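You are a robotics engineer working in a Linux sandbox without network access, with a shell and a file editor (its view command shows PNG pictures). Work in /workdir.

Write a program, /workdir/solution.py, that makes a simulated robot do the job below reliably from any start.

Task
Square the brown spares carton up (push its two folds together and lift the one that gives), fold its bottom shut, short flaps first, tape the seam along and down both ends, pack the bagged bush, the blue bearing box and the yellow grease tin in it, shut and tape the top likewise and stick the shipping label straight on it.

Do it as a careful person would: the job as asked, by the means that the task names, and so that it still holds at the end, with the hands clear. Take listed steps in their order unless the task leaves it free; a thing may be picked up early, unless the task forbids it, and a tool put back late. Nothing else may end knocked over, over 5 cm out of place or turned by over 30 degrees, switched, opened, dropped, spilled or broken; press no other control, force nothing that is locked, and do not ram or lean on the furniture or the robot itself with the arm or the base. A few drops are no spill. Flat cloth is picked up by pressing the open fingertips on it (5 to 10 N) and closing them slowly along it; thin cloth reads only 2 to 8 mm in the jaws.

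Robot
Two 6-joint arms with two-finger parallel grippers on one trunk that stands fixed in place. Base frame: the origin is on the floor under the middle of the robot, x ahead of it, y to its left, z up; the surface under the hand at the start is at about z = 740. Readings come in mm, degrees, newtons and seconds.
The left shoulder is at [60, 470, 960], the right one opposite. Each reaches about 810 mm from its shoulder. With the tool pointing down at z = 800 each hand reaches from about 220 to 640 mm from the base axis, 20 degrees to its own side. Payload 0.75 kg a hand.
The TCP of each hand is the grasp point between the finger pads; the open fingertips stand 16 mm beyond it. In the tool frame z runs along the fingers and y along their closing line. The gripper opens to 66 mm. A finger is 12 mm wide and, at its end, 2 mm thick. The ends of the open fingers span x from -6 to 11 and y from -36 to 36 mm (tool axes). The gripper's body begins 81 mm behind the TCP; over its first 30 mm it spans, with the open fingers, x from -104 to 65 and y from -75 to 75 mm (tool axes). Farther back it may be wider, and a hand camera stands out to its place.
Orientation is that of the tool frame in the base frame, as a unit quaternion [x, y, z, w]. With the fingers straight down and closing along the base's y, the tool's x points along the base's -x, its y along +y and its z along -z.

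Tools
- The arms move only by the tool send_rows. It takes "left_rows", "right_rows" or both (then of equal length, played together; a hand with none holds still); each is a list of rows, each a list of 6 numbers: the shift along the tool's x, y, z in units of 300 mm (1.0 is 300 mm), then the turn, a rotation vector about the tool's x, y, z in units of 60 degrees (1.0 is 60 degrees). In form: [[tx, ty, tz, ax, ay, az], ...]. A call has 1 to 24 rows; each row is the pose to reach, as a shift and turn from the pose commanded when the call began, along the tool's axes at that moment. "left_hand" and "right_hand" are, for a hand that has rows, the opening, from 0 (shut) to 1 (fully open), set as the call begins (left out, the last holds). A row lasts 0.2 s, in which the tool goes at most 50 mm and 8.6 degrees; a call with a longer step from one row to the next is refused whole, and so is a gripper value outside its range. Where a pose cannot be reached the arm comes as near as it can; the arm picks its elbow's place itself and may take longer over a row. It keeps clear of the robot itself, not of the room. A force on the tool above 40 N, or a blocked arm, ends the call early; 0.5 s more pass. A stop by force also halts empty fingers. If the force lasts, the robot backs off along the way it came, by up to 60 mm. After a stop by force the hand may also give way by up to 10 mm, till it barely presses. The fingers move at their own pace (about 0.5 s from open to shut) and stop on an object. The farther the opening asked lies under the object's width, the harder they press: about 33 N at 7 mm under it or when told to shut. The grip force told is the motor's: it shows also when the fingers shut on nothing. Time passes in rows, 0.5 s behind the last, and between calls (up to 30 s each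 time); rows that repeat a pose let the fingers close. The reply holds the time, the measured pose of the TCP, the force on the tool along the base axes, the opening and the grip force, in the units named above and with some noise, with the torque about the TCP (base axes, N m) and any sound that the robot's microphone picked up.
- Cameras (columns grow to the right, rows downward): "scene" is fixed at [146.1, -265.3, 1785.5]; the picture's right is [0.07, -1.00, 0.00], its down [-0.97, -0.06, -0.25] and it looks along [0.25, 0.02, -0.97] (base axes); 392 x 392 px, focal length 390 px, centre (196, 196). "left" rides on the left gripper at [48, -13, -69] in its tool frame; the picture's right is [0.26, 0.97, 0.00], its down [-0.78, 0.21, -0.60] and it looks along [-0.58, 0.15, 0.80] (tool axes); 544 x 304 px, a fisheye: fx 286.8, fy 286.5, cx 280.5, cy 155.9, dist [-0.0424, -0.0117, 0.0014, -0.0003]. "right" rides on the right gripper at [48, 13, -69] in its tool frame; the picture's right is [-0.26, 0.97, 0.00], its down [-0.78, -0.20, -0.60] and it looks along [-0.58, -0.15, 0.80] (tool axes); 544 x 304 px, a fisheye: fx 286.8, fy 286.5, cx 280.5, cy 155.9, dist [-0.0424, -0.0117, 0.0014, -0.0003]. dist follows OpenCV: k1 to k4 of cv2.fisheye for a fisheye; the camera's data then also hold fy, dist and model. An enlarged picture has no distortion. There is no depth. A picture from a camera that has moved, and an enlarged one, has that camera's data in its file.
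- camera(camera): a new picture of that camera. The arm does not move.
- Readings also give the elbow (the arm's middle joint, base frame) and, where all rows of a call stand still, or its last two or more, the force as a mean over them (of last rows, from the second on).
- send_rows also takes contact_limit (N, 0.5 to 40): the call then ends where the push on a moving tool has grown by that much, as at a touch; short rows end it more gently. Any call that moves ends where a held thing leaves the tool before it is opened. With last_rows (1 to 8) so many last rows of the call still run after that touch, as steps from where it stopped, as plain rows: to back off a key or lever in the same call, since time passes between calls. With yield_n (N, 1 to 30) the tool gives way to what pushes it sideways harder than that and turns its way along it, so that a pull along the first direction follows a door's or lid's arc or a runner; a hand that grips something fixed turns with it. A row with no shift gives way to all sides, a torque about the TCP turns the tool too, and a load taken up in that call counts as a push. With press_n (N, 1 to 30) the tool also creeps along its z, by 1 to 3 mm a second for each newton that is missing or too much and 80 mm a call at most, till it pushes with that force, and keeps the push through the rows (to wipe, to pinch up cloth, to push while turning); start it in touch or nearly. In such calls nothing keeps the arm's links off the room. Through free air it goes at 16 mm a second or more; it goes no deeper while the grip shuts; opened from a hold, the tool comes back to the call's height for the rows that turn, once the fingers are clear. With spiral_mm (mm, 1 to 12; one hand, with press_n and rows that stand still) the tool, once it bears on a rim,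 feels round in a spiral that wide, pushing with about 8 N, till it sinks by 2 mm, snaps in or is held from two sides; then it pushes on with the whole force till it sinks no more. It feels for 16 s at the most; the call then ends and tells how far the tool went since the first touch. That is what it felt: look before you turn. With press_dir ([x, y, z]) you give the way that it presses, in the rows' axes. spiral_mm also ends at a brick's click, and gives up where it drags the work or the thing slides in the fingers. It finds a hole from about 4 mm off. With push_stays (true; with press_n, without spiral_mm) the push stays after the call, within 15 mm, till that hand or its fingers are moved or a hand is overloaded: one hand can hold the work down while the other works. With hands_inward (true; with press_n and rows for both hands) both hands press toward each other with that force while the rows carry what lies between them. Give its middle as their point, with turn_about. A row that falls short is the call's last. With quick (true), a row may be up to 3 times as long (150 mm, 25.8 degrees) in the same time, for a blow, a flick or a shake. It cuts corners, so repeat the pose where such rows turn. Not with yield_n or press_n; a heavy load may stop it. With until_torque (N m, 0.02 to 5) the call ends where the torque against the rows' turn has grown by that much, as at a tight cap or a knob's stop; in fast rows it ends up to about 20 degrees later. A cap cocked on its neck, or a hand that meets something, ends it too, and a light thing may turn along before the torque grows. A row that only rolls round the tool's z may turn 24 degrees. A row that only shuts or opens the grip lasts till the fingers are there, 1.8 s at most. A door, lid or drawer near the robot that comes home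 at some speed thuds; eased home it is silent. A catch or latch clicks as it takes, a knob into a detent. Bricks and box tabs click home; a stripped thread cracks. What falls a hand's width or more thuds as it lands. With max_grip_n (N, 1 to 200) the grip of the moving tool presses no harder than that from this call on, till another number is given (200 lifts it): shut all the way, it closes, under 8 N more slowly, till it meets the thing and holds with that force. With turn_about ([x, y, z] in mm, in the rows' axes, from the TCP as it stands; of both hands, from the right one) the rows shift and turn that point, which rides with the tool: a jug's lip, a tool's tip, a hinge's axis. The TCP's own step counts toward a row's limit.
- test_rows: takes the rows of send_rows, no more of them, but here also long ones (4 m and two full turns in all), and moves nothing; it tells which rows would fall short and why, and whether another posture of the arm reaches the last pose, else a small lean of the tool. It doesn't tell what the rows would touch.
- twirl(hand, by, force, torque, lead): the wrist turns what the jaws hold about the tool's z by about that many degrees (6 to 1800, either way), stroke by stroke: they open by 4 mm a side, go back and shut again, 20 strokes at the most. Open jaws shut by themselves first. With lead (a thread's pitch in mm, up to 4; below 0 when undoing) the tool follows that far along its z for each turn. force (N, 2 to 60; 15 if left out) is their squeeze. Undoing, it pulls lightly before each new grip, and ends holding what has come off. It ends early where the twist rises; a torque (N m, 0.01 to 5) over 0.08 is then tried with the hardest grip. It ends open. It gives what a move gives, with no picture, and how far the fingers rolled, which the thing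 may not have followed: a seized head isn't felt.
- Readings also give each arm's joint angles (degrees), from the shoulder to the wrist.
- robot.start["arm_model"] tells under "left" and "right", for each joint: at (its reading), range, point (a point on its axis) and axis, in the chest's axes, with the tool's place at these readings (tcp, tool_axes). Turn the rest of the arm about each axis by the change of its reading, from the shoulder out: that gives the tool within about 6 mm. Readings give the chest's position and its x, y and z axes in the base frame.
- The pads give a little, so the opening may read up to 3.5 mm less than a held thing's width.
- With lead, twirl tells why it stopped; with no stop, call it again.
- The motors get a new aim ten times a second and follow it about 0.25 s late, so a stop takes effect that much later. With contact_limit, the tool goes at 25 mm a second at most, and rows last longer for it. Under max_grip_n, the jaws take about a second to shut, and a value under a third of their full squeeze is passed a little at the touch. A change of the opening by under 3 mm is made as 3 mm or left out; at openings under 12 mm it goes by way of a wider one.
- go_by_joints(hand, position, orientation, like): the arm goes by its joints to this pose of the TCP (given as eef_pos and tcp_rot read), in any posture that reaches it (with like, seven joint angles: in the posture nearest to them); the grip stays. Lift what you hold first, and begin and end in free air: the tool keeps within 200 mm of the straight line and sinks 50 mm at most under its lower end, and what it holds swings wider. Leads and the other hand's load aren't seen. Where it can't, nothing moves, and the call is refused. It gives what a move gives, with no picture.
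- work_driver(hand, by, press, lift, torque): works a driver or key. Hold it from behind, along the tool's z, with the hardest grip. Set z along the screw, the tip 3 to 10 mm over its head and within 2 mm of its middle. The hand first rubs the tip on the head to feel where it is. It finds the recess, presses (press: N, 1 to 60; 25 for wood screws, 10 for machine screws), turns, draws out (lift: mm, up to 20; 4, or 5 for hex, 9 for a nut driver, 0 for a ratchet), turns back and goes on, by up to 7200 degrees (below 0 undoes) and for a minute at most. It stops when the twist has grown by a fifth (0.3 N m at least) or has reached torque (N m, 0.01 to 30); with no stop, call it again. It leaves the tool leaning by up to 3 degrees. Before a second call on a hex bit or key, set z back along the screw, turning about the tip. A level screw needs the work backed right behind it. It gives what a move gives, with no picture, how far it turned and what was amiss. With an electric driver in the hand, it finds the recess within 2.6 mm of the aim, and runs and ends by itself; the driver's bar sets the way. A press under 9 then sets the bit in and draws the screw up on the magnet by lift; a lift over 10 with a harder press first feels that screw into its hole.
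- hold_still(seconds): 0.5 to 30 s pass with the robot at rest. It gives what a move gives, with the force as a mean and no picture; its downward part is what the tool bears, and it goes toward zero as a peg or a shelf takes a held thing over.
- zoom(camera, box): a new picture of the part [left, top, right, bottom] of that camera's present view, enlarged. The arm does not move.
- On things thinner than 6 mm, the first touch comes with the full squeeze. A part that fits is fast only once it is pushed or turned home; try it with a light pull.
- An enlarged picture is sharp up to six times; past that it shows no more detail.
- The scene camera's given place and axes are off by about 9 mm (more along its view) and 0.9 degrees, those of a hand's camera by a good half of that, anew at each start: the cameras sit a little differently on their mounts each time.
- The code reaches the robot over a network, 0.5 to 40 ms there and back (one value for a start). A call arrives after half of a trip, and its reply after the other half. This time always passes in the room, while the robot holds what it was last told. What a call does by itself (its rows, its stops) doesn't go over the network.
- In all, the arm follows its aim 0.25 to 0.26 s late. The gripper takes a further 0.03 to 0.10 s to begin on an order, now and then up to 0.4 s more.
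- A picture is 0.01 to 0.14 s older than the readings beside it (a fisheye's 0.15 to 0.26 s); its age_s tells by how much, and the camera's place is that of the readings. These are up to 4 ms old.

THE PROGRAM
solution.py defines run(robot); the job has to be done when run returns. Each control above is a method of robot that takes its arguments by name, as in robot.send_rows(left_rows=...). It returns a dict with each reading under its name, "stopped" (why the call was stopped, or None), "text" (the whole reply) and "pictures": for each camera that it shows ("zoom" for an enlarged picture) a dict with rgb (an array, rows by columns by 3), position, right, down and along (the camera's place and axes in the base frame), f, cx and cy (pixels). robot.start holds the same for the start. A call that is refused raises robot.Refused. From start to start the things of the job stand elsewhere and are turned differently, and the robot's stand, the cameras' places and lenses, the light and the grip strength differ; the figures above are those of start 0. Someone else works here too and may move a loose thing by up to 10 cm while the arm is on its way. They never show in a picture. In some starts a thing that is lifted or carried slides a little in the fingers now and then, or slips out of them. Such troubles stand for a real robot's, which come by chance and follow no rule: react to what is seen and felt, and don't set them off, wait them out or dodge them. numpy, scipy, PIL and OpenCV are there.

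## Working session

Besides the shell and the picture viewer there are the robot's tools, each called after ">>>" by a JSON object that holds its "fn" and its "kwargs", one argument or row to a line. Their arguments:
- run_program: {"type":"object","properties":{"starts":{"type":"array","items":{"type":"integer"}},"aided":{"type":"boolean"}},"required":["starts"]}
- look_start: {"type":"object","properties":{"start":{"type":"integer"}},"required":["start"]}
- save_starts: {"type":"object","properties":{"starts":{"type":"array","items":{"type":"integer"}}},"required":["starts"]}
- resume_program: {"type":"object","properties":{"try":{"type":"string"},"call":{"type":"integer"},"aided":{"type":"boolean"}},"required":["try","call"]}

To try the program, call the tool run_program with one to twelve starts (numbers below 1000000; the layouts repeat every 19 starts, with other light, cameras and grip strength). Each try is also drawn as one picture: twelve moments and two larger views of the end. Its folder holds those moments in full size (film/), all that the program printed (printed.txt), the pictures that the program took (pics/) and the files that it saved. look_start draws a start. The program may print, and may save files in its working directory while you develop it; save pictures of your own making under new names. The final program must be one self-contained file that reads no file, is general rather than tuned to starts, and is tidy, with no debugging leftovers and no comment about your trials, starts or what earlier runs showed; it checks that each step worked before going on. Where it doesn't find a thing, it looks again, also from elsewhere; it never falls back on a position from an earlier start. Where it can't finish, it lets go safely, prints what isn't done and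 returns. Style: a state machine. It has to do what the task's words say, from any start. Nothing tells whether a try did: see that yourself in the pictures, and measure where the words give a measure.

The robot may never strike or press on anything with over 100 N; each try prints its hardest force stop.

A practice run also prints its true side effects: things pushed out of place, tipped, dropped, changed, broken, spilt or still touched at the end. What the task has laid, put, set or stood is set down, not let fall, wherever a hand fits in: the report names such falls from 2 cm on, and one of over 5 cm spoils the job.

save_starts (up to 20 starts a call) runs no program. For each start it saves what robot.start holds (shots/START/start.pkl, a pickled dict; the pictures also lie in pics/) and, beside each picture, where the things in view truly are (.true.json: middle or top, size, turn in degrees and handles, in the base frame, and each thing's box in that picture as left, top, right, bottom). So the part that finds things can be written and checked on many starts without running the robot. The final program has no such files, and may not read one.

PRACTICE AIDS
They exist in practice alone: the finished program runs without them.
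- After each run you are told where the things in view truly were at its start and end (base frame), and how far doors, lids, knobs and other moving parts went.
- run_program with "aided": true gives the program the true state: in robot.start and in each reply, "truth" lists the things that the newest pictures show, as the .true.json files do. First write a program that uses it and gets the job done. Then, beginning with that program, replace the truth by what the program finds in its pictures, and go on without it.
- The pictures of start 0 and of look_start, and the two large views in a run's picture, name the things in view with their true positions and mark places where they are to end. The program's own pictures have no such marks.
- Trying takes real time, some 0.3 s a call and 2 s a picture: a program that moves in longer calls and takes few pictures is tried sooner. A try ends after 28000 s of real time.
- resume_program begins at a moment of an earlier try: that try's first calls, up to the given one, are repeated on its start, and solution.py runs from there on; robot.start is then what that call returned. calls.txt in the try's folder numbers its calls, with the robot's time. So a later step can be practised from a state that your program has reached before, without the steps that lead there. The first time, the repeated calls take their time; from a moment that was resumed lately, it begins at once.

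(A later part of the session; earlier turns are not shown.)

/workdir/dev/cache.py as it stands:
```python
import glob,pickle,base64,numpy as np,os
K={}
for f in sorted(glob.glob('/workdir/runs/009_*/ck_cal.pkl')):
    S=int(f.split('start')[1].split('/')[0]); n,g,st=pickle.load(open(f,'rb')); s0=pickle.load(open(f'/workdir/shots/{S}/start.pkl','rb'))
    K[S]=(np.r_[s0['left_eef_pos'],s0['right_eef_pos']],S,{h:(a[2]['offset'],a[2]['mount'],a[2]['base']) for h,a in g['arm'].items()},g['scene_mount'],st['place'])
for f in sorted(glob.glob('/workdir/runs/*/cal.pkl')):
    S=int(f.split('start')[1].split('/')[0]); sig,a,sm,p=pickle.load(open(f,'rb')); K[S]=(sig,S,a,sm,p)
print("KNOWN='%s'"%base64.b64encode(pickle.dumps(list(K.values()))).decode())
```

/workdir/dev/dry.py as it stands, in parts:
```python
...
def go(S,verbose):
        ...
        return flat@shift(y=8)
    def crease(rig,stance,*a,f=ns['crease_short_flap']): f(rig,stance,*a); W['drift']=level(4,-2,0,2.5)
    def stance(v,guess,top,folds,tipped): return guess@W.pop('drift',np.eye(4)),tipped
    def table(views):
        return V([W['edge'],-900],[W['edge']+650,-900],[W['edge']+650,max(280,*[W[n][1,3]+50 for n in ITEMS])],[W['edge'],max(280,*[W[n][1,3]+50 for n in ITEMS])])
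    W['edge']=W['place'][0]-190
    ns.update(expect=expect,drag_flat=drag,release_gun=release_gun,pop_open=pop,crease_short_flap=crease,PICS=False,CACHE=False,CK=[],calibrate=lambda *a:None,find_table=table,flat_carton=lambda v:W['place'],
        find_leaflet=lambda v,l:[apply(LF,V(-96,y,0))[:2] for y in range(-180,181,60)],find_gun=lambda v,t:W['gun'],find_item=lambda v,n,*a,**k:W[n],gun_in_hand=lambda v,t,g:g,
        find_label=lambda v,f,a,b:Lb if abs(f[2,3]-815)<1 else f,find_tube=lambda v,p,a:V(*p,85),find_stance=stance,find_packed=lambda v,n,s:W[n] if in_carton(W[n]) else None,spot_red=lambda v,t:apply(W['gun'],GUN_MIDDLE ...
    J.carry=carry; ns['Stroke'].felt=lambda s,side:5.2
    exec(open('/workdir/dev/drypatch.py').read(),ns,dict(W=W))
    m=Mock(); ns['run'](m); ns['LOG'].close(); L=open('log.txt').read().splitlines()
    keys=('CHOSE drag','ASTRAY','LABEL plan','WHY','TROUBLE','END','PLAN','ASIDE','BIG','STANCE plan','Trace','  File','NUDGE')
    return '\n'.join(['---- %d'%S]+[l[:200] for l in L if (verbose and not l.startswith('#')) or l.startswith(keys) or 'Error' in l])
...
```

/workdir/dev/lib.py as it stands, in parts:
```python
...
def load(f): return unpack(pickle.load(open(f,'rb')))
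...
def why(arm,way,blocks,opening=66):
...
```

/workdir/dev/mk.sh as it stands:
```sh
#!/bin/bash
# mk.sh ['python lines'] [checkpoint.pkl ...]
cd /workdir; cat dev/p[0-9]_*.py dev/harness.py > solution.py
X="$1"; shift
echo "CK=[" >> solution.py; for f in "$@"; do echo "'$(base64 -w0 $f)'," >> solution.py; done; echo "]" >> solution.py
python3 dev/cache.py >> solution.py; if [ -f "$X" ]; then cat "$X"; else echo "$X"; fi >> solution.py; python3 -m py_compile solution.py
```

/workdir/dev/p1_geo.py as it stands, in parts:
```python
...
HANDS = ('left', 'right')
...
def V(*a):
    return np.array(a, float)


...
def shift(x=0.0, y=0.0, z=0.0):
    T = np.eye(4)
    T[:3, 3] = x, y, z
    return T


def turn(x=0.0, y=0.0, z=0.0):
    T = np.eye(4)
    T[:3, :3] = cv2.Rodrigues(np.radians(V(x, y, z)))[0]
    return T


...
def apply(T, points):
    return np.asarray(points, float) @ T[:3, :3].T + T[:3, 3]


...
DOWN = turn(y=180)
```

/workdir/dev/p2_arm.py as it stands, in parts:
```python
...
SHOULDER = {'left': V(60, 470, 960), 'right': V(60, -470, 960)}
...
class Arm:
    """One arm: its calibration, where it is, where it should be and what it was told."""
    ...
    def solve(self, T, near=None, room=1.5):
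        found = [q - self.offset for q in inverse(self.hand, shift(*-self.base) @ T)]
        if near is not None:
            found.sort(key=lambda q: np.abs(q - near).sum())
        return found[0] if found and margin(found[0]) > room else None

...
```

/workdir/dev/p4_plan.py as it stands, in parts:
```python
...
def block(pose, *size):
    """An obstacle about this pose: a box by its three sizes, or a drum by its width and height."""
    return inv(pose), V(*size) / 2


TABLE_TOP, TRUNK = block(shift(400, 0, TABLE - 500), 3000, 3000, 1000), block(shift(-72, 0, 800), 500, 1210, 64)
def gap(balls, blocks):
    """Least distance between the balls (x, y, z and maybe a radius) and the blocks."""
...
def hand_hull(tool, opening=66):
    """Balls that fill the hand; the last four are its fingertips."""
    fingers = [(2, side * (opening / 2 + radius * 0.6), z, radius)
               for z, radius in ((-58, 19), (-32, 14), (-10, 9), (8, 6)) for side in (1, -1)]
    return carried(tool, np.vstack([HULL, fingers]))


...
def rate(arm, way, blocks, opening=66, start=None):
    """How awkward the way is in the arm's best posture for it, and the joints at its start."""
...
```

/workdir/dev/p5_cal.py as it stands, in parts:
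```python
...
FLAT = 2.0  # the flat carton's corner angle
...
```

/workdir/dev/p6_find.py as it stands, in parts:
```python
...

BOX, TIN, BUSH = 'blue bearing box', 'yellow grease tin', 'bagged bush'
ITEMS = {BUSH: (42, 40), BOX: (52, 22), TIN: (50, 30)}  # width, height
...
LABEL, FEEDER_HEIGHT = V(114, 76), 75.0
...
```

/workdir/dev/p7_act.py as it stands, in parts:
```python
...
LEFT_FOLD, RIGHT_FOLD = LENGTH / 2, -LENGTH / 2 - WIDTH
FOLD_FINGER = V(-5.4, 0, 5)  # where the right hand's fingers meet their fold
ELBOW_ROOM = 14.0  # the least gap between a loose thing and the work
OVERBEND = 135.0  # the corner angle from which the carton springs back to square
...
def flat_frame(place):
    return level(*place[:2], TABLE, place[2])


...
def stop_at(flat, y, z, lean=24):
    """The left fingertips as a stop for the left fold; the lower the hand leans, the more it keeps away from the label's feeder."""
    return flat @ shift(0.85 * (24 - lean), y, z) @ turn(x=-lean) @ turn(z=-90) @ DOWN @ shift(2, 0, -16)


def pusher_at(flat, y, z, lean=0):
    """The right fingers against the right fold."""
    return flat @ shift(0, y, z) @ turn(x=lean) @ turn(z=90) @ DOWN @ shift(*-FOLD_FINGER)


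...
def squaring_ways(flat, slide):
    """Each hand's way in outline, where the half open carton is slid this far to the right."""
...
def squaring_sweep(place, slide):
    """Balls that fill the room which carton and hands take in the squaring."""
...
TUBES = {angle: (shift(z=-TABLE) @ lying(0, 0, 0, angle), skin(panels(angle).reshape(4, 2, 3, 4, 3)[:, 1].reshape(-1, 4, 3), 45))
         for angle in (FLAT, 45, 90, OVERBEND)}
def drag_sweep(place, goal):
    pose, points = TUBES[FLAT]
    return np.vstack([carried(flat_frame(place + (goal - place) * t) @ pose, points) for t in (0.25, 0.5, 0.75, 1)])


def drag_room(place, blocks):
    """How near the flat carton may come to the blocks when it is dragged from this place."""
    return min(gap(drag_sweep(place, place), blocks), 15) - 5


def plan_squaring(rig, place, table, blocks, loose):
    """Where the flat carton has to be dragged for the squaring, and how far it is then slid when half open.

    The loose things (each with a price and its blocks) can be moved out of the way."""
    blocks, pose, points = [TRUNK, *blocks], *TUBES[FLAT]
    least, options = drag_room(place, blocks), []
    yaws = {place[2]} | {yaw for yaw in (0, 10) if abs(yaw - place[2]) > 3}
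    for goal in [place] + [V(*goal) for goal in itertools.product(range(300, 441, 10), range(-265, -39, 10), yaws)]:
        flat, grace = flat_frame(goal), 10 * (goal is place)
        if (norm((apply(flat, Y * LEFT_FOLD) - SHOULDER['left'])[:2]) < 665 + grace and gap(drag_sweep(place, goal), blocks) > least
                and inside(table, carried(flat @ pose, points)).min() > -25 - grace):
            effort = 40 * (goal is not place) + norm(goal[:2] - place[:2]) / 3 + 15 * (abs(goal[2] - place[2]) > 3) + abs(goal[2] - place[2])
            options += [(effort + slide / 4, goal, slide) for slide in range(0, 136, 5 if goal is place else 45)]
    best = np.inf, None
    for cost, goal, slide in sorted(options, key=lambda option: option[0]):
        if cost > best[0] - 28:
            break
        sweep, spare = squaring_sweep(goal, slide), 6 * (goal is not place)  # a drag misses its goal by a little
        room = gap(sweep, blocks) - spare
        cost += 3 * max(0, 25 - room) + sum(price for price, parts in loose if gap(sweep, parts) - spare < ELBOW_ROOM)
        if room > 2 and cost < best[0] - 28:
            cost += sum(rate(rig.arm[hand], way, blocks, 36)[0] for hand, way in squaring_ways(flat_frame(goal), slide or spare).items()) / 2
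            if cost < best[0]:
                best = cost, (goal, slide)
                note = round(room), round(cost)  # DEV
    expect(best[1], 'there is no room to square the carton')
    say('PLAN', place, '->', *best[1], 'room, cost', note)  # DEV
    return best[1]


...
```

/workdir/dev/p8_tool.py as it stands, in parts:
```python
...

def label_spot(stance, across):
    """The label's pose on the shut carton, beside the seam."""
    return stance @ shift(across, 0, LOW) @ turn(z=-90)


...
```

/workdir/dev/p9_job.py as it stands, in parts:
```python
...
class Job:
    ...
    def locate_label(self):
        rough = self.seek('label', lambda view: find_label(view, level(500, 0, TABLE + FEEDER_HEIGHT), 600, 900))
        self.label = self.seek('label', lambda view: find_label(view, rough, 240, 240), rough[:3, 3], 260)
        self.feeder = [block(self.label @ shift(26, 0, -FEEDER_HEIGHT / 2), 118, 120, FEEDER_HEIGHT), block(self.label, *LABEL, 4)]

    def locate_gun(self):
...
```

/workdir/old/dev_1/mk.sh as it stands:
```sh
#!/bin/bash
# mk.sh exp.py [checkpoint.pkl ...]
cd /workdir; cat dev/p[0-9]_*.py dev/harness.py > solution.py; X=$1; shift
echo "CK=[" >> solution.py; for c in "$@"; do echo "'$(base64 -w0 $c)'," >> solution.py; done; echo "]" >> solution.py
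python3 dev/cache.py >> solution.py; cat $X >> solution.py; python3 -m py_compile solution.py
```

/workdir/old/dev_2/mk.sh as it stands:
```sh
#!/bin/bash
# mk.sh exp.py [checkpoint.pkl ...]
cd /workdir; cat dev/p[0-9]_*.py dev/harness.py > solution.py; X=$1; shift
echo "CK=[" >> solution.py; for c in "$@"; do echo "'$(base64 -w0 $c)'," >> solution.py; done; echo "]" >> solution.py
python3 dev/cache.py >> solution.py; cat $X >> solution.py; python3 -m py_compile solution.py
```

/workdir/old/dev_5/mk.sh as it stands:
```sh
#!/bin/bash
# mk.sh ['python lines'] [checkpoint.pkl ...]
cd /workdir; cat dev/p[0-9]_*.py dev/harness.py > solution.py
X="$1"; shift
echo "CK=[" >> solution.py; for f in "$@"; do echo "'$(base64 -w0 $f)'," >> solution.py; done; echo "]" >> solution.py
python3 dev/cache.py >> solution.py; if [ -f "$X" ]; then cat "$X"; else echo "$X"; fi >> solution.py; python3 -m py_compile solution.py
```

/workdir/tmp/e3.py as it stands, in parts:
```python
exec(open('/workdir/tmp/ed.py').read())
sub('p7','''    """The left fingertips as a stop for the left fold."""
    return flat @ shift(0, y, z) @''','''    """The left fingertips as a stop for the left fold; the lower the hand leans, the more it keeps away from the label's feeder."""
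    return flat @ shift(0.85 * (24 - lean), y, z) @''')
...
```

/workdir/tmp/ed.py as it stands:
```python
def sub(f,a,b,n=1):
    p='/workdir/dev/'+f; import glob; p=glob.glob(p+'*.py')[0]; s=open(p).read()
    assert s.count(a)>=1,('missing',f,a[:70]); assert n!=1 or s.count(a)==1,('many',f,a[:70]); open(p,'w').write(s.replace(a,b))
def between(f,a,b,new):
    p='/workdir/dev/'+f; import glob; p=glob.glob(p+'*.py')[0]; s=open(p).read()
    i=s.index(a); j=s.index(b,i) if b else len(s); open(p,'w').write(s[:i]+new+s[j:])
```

```bash
cd /workdir && cat > tmp/e4.py <<'EOF'
exec(open('/workdir/tmp/ed.py').read())
sub('p7','range(0, 136, 5 if goal is place else 45)','range(0, 136, 5 if goal is place else 20)')
sub('p7','if room > 2 and cost','if room > 2 - 0.7 * spare and cost')
sub('p9','''        self.feeder = [block(self.label @ shift(26, 0, -FEEDER_HEIGHT / 2), 118, 120, FEEDER_HEIGHT), block(self.label, *LABEL, 4)]
''','''        self.feeder = feeder_blocks(self.label)
''')
sub('p8','''def label_spot(''','''def feeder_blocks(label):
    """The feeder, and the label as low as its free end may be brushed down."""
    return [block(label @ shift(26, 0, -FEEDER_HEIGHT / 2), 118, 120, FEEDER_HEIGHT), block(label @ shift(z=-8), *LABEL, 4)]


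def label_spot(''')
EOF
python3 tmp/e4.py; dev/mk.sh ''; time timeout 570 python3 dev/dry.py all | grep -v "STANCE plan\|CHOSE drag" | cut -c1-110 | sed 's/room, cost//; s/yellow grease //; s/blue bearing //; s/bagged //; s/  */ /g' | tr '\n' ';' | sed 's/;----/\n--/g'
```

```text
---- 0;PLAN [ 386. -213. 11.] -> [ 386. -213. 11.] 70 (9, 151);ASIDE box left [350. 136.] [320. 80.] True;ASIDE tin left [474. 160.] [320. 80.] True;LABEL plan 134 1 -24 37 41;Traceback (most recent call last):; File "solution.py", line 2547, in run; File "solution.py", line 2346, in stick_label;TypeError: go.<locals>.<lambda>() takes 4 positional arguments but 5 were given;END t 742 calls 461 ['stick the label on'] {}
-- 1;PLAN [ 407. -162. -21.] -> [ 340. -245. 0.] 40 (21, 207);PLAN [ 375.5 -205.5 0.5] -> [ 340. -245. 0.5] 40 (22, 153);PLAN [ 342. -247. 1.] -> [ 342. -247. 1.] 30 (28, 83);ASIDE bush left [269. 177.] [320. 20.] True;ASIDE box left [232. -16.] [260. 180.] True;LABEL plan 70 1 0 25 -41;Traceback (most recent call last):; File "solution.py", line 2547, in run; File "solution.py", line 2346, in stick_label;TypeError: go.<locals>.<lambda>() takes 4 positional arguments but 5 were given;END t 792 calls 498 ['stick the label on'] {}
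-- 2;PLAN [ 354. -200. -9.] -> [ 340. -215. 0.] 80 (14, 199);NUDGE [ 389.9 -624.7] -7 -> [ 420. -620.] 10;PLAN [ 354. -200. -9.] -> [ 340. -235. 0.] 60 (15, 194);ASIDE box left [318. 8.] [260. 160.] True;PLAN [ 354. -200. -9.] -> [ 340. -225. 0.] 60 (15, 193);PLAN [ 342. -227. 0.5] -> [ 342. -227. 0.5] 60 (21, 102);ASIDE tin left [414. 170.] [320. 80.] True;NUDGE [ 420. -620.] 10 -> [ 389.9 -624.7] -7;LABEL plan 72 1 0 37 -41;Traceback (most recent call last):; File "solution.py", line 2547, in run; File "solution.py", line 2346, in stick_label;TypeError: go.<locals>.<lambda>() takes 4 positional arguments but 5 were given;END t 810 calls 514 ['stick the label on'] {}
-- 3;PLAN [420. -95. 0.] -> [420. -95. 0.] 75 (25, 76);ASIDE bush left [327. 292.] [320. 80.] True;ASIDE box left [441. 125.] [320. 80.] True;ASIDE tin left [447. 219.] [320. 80.] True;LABEL plan 56 1 0 25 -41;Traceback (most recent call last):; File "solution.py", line 2547, in run; File "solution.py", line 2346, in stick_label;TypeError: go.<locals>.<lambda>() takes 4 positional arguments but 5 were given;END t 769 calls 485 ['stick the label on'] {}
-- 4;PLAN [ 344. -136. 10.] -> [ 350. -135. 0.] 60 (24, 150);PLAN [ 352. -137. 0.5] -> [ 352. -137. 0.5] 50 (27, 77);ASIDE bush left [350. 161.] [320. 80.] True;ASIDE box left [393. 317.] [320. 80.] True;ASIDE tin left [508. 260.] [320. 80.] True;LABEL plan 56 1 0 25 -41;Traceback (most recent call last):; File "solution.py", line 2547, in run; File "solution.py", line 2346, in stick_label;TypeError: go.<locals>.<lambda>() takes 4 positional arguments but 5 were given;END t 781 calls 502 ['stick the label on'] {}
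-- 5;PLAN [ 420. -195. 0.] -> [ 420. -195. 0.] 45 (15, 105);ASIDE bush left [473. 161.] [280. 160.] True;ASIDE box left [450. 46.] [280. 160.] True;LABEL plan 65 1 0 37 -41;Traceback (most recent call last):; File "solution.py", line 2547, in run; File "solution.py", line 2346, in stick_label;TypeError: go.<locals>.<lambda>() takes 4 positional arguments but 5 were given;END t 747 calls 465 ['stick the label on'] {}
-- 6;PLAN [ 370. -195. 0.] -> [ 370. -195. 0.] 75 (25, 99);ASIDE bush left [402. 0.] [340. 80.] True;PLAN [ 370. -195. 0.] -> [ 370. -195. 0.] 75 (25, 87);ASIDE box left [260. 67.] [300. 80.] True;ASIDE tin left [333. 157.] [320. 80.] True;LABEL plan 65 1 0 37 -41;Traceback (most recent call last):; File "solution.py", line 2547, in run; File "solution.py", line 2346, in stick_label;TypeError: go.<locals>.<lambda>() takes 4 positional arguments but 5 were given;END t 770 calls 483 ['stick the label on'] {}
-- 7;PLAN [ 420. -145. 0.] -> [ 420. -145. 0.] 75 (25, 93);ASIDE bush right [479. 24.] [320. 40.] True;PLAN [ 420. -145. 0.] -> [ 420. -145. 0.] 75 (25, 81);ASIDE tin left [444. 146.] [320. 80.] True;LABEL plan 57 -1 0 25 -41;Traceback (most recent call last):; File "solution.py", line 2547, in run; File "solution.py", line 2346, in stick_label;TypeError: go.<locals>.<lambda>() takes 4 positional arguments but 5 were given;END t 741 calls 460 ['stick the label on'] {}
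-- 8;PLAN [ 355. -274. 13.] -> [ 340. -235. 0.] 60 (20, 209);ASIDE bush left [329. 3.] [320. 60.] True;PLAN [ 355. -274. 13.] -> [ 340. -235. 0.] 60 (20, 197);ASIDE box right [396. -95.] [400. 100.] True;PLAN [ 355. -274. 13.] -> [ 340. -235. 0.] 60 (20, 185);PLAN [ 342. -237. 0.5] -> [ 342. -237. 0.5] 55 (23, 94);LABEL plan 65 1 0 37 -41;Traceback (most recent call last):; File "solution.py", line 2547, in run; File "solution.py", line 2346, in stick_label;TypeError: go.<locals>.<lambda>() takes 4 positional arguments but 5 were given;END t 776 calls 480 ['stick the label on'] {}
-- 9;PLAN [ 329. -169. 5.] -> [ 329. -169. 5.] 40 (3, 158);ASIDE box left [235. 46.] [320. 80.] True;ASIDE tin left [375. 186.] [320. 80.] True;LABEL plan 92 1 0 37 -41;Traceback (most recent call last):; File "solution.py", line 2547, in run; File "solution.py", line 2346, in stick_label;TypeError: go.<locals>.<lambda>() takes 4 positional arguments but 5 were given;END t 741 calls 461 ['stick the label on'] {}
-- 10;PLAN [ 470. -245. 0.] -> [ 420. -215. 10.] 0 (17, 190);PLAN [ 422. -217. 10.5] -> [ 422. -217. 10.5] 5 (24, 87);ASIDE bush left [431. 41.] [320. 80.] True;ASIDE box left [551. 107.] [320. 80.] True;ASIDE tin left [454. 125.] [320. 80.] True;LABEL plan 204 1 -24 25 -41;Traceback (most recent call last):; File "solution.py", line 2547, in run; File "solution.py", line 2346, in stick_label;TypeError: go.<locals>.<lambda>() takes 4 positional arguments but 5 were given;END t 803 calls 503 ['stick the label on'] {}
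-- 11;PLAN [ 453. -194. 1.] -> [ 380. -195. 1.] 40 (26, 141);PLAN [ 382. -197. 1.5] -> [ 382. -197. 1.5] 30 (30, 74);ASIDE bush left [462. 65.] [400. 80.] True;ASIDE tin left [328. 162.] [320. 80.] True;LABEL plan 130 1 -36 37 41;Traceback (most recent call last):; File "solution.py", line 2547, in run; File "solution.py", line 2346, in stick_label;TypeError: go.<locals>.<lambda>() takes 4 positional arguments but 5 were given;END t 799 calls 485 ['stick the label on'] {}
-- 12;TROUBLE make_room there is no room to square the carton | expect:117 < expect:37 < plan_squaring:1186 < _ps:10;END t 13 calls 25 ['square the carton', 'shut and tape its bottom', 'pack the bush', 'pack the blue bea
-- 13;PLAN [ 370. -145. 0.] -> [ 370. -145. 0.] 75 (25, 83);ASIDE box left [284. 238.] [360. 100.] True;ASIDE tin left [261. 49.] [320. 80.] True;LABEL plan 53 1 0 25 -41;Traceback (most recent call last):; File "solution.py", line 2547, in run; File "solution.py", line 2346, in stick_label;TypeError: go.<locals>.<lambda>() takes 4 positional arguments but 5 were given;END t 741 calls 462 ['stick the label on'] {}
-- 14;PLAN [ 402. -238. -9.] -> [ 370. -215. -9.] 40 (13, 175);ASIDE box left [340. -8.] [320. 80.] True;PLAN [ 402. -238. -9.] -> [ 370. -215. -9.] 40 (13, 163);PLAN [ 372. -217. -8.5] -> [ 372. -217. -8.5] 35 (17, 95);ASIDE tin left [468. 214.] [320. 80.] True;LABEL plan 59 -1 0 25 -41;Traceback (most recent call last):; File "solution.py", line 2547, in run; File "solution.py", line 2346, in stick_label;TypeError: go.<locals>.<lambda>() takes 4 positional arguments but 5 were given;END t 752 calls 474 ['stick the label on'] {}
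-- 15;PLAN [320. -45. 0.] -> [320. -45. 0.] 35 (9, 132);NUDGE [ 384.7 -449.6] 10 -> [ 440. -560.] 10;PLAN [320. -45. 0.] -> [320. -45. 0.] 35 (9, 132);ASIDE tin left [337. 143.] [260. 240.] False;PLAN [320. -45. 0.] -> [320. -45. 0.] 35 (9, 120);ASIDE bush left [311. 337.] [320. 80.] True;ASIDE box left [373. 262.] [320. 80.] True;ASIDE tin left [260. 240.] [320. 80.] True;NUDGE [ 440. -560.] 10 -> [ 384.7 -449.6] 10;LABEL plan 57 1 0 25 -41;Traceback (most recent call last):; File "solution.py", line 2547, in run; File "solution.py", line 2346, in stick_label;TypeError: go.<locals>.<lambda>() takes 4 positional arguments but 5 were given;END t 842 calls 543 ['stick the label on'] {}
-- 16;PLAN [ 390. -258. 3.] -> [ 370. -235. 3.] 0 (31, 150);ASIDE bush right [390. -87.] [320. 100.] True;PLAN [ 390. -258. 3.] -> [ 370. -235. 3.] 0 (31, 138);ASIDE tin left [299. -51.] [240. 120.] True;PLAN [ 390. -258. 3.] -> [ 370. -235. 3.] 0 (31, 126);PLAN [ 372. -237. 3.5] -> [ 372. -237. 3.5] 0 (37, 76);LABEL plan 138 -1 0 25 -41;Traceback (most recent call last):; File "solution.py", line 2547, in run; File "solution.py", line 2346, in stick_label;TypeError: go.<locals>.<lambda>() takes 4 positional arguments but 5 were given;END t 764 calls 477 ['stick the label on'] {}
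-- 17;PLAN [ 406. -205. 9.] -> [ 340. -185. 0.] 0 (23, 171);ASIDE bush left [307. -25.] [280. 100.] True;PLAN [ 406. -205. 9.] -> [ 340. -185. 0.] 0 (23, 159);PLAN [ 342. -187. 0.5] -> [ 342. -187. 0.5] 0 (29, 67);ASIDE box left [303. 199.] [300. 120.] True;LABEL plan 204 1 -36 25 -41;Traceback (most recent call last):; File "solution.py", line 2547, in run; File "solution.py", line 2346, in stick_label;TypeError: go.<locals>.<lambda>() takes 4 positional arguments but 5 were given;END t 774 calls 480 ['stick the label on'] {}
-- 18;PLAN [ 380. -111. 10.] -> [ 380. -111. 10.] 60 (27, 107);ASIDE bush left [367. 85.] [400. 100.] True;PLAN [ 380. -111. 10.] -> [ 380. -111. 10.] 60 (27, 95);ASIDE box left [273. 157.] [320. 80.] True;ASIDE tin left [394. 191.] [320. 80.] True;LABEL plan 52 -1 0 25 -41;Traceback (most recent call last):; File "solution.py", line 2547, in run; File "solution.py", line 2346, in stick_label;TypeError: go.<locals>.<lambda>() takes 4 positional arguments but 5 were given;END t 767 calls 482 ['stick the label on'] {};
real	4m33.590s
user	8m44.726s
sys	0m0.917s
```

```bash
cd /workdir && sed -i 's/find_label=lambda v,f,a,b:/find_label=lambda v,f,*a:/' dev/dry.py && cat > tmp/sq2.py <<'EOF'
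exec(open('/workdir/dev/lib.py').read())
say=lambda *a:None
place,table,blocks,loose=pickle.load(open('tmp/dry12/ps.pkl','rb')); arm={h:Arm(h) for h in HANDS}
blocks=[TRUNK,*blocks]; pose,points=TUBES[FLAT]
print(place,drag_room(place,blocks))
def detail(goal,slide):
    sweep=squaring_sweep(goal,slide); flat=flat_frame(goal)
    return 'gaps',[round(gap(sweep,[b])) for b in blocks],'drag',round(gap(drag_sweep(place,goal),blocks)),'reach',round(norm((apply(flat, Y * LEFT_FOLD) - SHOULDER['left'])[:2])),[(round(min(999,rate(arm[h],w,blocks,36)[0])),why(arm[h],w,blocks,36).split('|')[0]) for h,w in squaring_ways(flat,slide).items()][0]
for g in eval(sys.argv[1]): print(g,*detail(V(*g[:3]),g[3]))
EOF
python3 tmp/sq2.py "[(320,-255,1,20),(320,-255,1,30),(320,-255,1,40),(330,-255,1,40),(320,-245,1,40),(320,-245,1,50),(325,-250,1,40),(325,-255,3,30),(330,-255,5,30)]"
```

```text
[ 278. -240.    1.] 9.667085560574833
(320, -255, 1, 20) gaps [6, 51, -1, 4] drag 15 reach 658 (999, 'room -1(b4@9/14) jolt 34@8 marg 9(q2@4) q5 20 q3 50 ')
(320, -255, 1, 30) gaps [6, 51, 9, 4] drag 15 reach 658 (159, 'room 4(b5@5/14) jolt 33@8 marg 9(q2@4) q5 20 q3 50 ')
(320, -255, 1, 40) gaps [6, 51, 18, 4] drag 15 reach 658 (157, 'room 4(b5@5/14) jolt 31@8 marg 7(q2@7) q5 20 q3 50 ')
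(330, -255, 1, 40) gaps [16, 41, 16, -2] drag 15 reach 662 (999, 'room -2(b5@5/14) jolt 30@8 marg 6(q2@7) q5 21 q3 47 ')
(320, -245, 1, 40) gaps [6, 51, 9, -2] drag 15 reach 649 (999, 'room -2(b5@5/14) jolt 33@8 marg 10(q2@7) q5 20 q3 55 ')
(320, -245, 1, 50) gaps [6, 51, 18, -2] drag 15 reach 649 (999, 'room -2(b5@5/14) jolt 31@8 marg 7(q2@7) q5 20 q3 51 ')
(325, -250, 1, 40) gaps [11, 46, 13, -3] drag 15 reach 655 (999, 'room -3(b5@5/14) jolt 31@8 marg 8(q2@7) q5 20 q3 51 ')
(325, -255, 3, 30) gaps [4, 37, 8, 6] drag 15 reach 658 (160, 'room 6(b5@5/14) jolt 36@8 marg 10(q2@4) q5 18 q3 51 ')
(330, -255, 5, 30) gaps [3, 23, 8, 8] drag 15 reach 659 (161, 'room 8(b4@9/14) jolt 39@8 marg 10(q2@4) q5 16 q3 51 ')
```

```bash
cd /workdir && cat >> tmp/sq2.py <<'EOF'
flat=flat_frame(V(320,-255,1))
for lean in (24,20,16,12):
  for y,z in ((LEFT_FOLD+5,12),(LEFT_FOLD+8,8),(LEFT_FOLD+5,2)):
    T=flat@shift(0,y,z)@turn(x=-lean)@turn(z=-90)@DOWN@shift(2,0,-16); B=hand_hull(T,36); g=[gap(b[None],[blocks[-1]]) for b in B]; i=int(np.argmin(g)); q=arm['left'].solve(T,V(0,0,90,0,90,0),-50)
    print(lean,z,i,B[i].round(),round(g[i]),'feeder',round(gap(B,[blocks[-2]])),q if q is None else q.round())
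EOF
python3 tmp/sq2.py "[]"
```

```text
[ 278. -240.    1.] 9.667085560574833
24 12 11 [316. -47. 815.  20.] 6 feeder 26 [ 63.  61.  50.  14.  48. -33.]
24 8 11 [316. -44. 811.  20.] 4 feeder 25 [ 63.  60.  52.  14.  47. -33.]
24 2 11 [316. -47. 805.  20.] 6 feeder 26 [ 63.  62.  50.  14.  47. -33.]
20 12 11 [316. -52. 820.  20.] 11 feeder 27 [ 64.  64.  42.  10.  56. -29.]
20 8 11 [316. -49. 816.  20.] 8 feeder 26 [ 64.  63.  44.  10.  55. -30.]
20 2 11 [316. -52. 810.  20.] 9 feeder 27 [ 64.  65.  42.  10.  55. -30.]
16 12 11 [317. -57. 826.  20.] 17 feeder 30 [ 65.  69.  31.   7.  65. -27.]
16 8 11 [316. -54. 822.  20.] 13 feeder 28 [ 64.  68.  34.   7.  64. -27.]
16 2 11 [317. -57. 816.  20.] 14 feeder 28 [ 65.  70.  31.   7.  64. -27.]
12 12 11 [317. -62. 831.  20.] 24 feeder 32 None
12 8 11 [317. -59. 827.  20.] 20 feeder 30 None
12 2 11 [317. -62. 821.  20.] 20 feeder 30 None
```

```bash
cd /workdir && cat > tmp/e5.py <<'EOF'
exec(open('/workdir/tmp/ed.py').read())
sub('p7','''    """The left fingertips as a stop for the left fold; the lower the hand leans, the more it keeps away from the label's feeder."""
    return flat @ shift(0.85 * (24 - lean), y, z) @''','''    """The left fingertips as a stop for the left fold."""
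    return flat @ shift(INSET + 0.45 * (24 - lean), y, z) @''')
sub('p7','return flat @ shift(0, y, z) @ turn(x=lean)','return flat @ shift(INSET, y, z) @ turn(x=lean)')
sub('p7','''ELBOW_ROOM = 14.0''','''INSET = -11.0  # the hands work a little toward the robot, away from the label's feeder
ELBOW_ROOM = 14.0''')
EOF
python3 tmp/e5.py; python3 tmp/sq2.py "[(320,-255,1,40),(330,-255,1,40),(320,-245,1,40),(330,-245,1,60)]" | head -5; dev/mk.sh ''; timeout 500 python3 dev/dry.py 12,17 | cut -c1-200
```

```text
[ 278. -240.    1.] 9.667085560574833
(320, -255, 1, 40) gaps [6, 51, 18, 13] drag 15 reach 658 (127, 'room 11(b0@9/14) jolt 31@8 marg 8(q2@7) q5 20 q3 53 ')
(330, -255, 1, 40) gaps [16, 41, 18, 5] drag 15 reach 662 (149, 'room 5(b5@5/14) jolt 30@8 marg 7(q2@7) q5 21 q3 50 ')
(320, -245, 1, 40) gaps [6, 51, 9, 9] drag 15 reach 649 (140, 'room 8(b4@10/14) jolt 33@8 marg 10(q2@7) q5 20 q3 57 ')
(330, -245, 1, 60) gaps [16, 41, 23, -1] drag 15 reach 653 (999, 'room -1(b5@5/14) jolt 28@8 marg 4(q2@7) q5 21 q3 45 ')
---- 12
STANCE plan [ 325. -215.] 21 109
PLAN [ 278. -240.    1.] -> [ 320. -255.    1.] 40 room, cost (0, 270)
NUDGE [ 368.4 -603.9] 31 -> [ 420. -680.] 10
STANCE plan [ 325. -215.] 21 108
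PLAN [ 278. -240.    1.] -> [ 320. -255.    1.] 40 room, cost (0, 220)
CHOSE drag [ 320. -255.    1.] (18, (0, -85.0, 0, 0, 1))
STANCE plan [ 325. -215.] 21 108
PLAN [ 322.  -257.     1.5] -> [ 322.  -257.     1.5] 40 room, cost (7, 146)
ASIDE blue bearing box left [240. 118.] [260. 140.] True
ASIDE yellow grease tin left [332. 224.] [300. 160.] True
NUDGE [ 420. -680.] 10 -> [ 368.4 -603.9] 31
LABEL plan 170 1 0 49 -41
END t 841 calls 546 [] {}
---- 17
STANCE plan [ 370. -185.] 30 23
PLAN [ 406. -205.    9.] -> [ 340. -195.    0.] 0 room, cost (23, 171)
ASIDE bagged bush left [307. -25.] [280. 100.] True
STANCE plan [ 370. -185.] 30 23
PLAN [ 406. -205.    9.] -> [ 340. -195.    0.] 0 room, cost (23, 159)
CHOSE drag [ 340. -195.    0.] (34, (-35, 75, 30, -65, 1)) (17, (0, -190, 0, 0, 1))
STANCE plan [ 370. -185.] 30 23
PLAN [ 342.  -197.     0.5] -> [ 342.  -197.     0.5] 0 room, cost (29, 68)
ASIDE blue bearing box left [303. 199.] [300. 120.] True
LABEL plan 204 1 -36 25 -41
END t 813 calls 511 [] {}
```

```bash
cd /workdir && mkdir -p old/dev_6 && cp dev/p[0-9]_*.py old/dev_6/ && dev/mk.sh 'CACHE=False'
```

```text
(no output)
```

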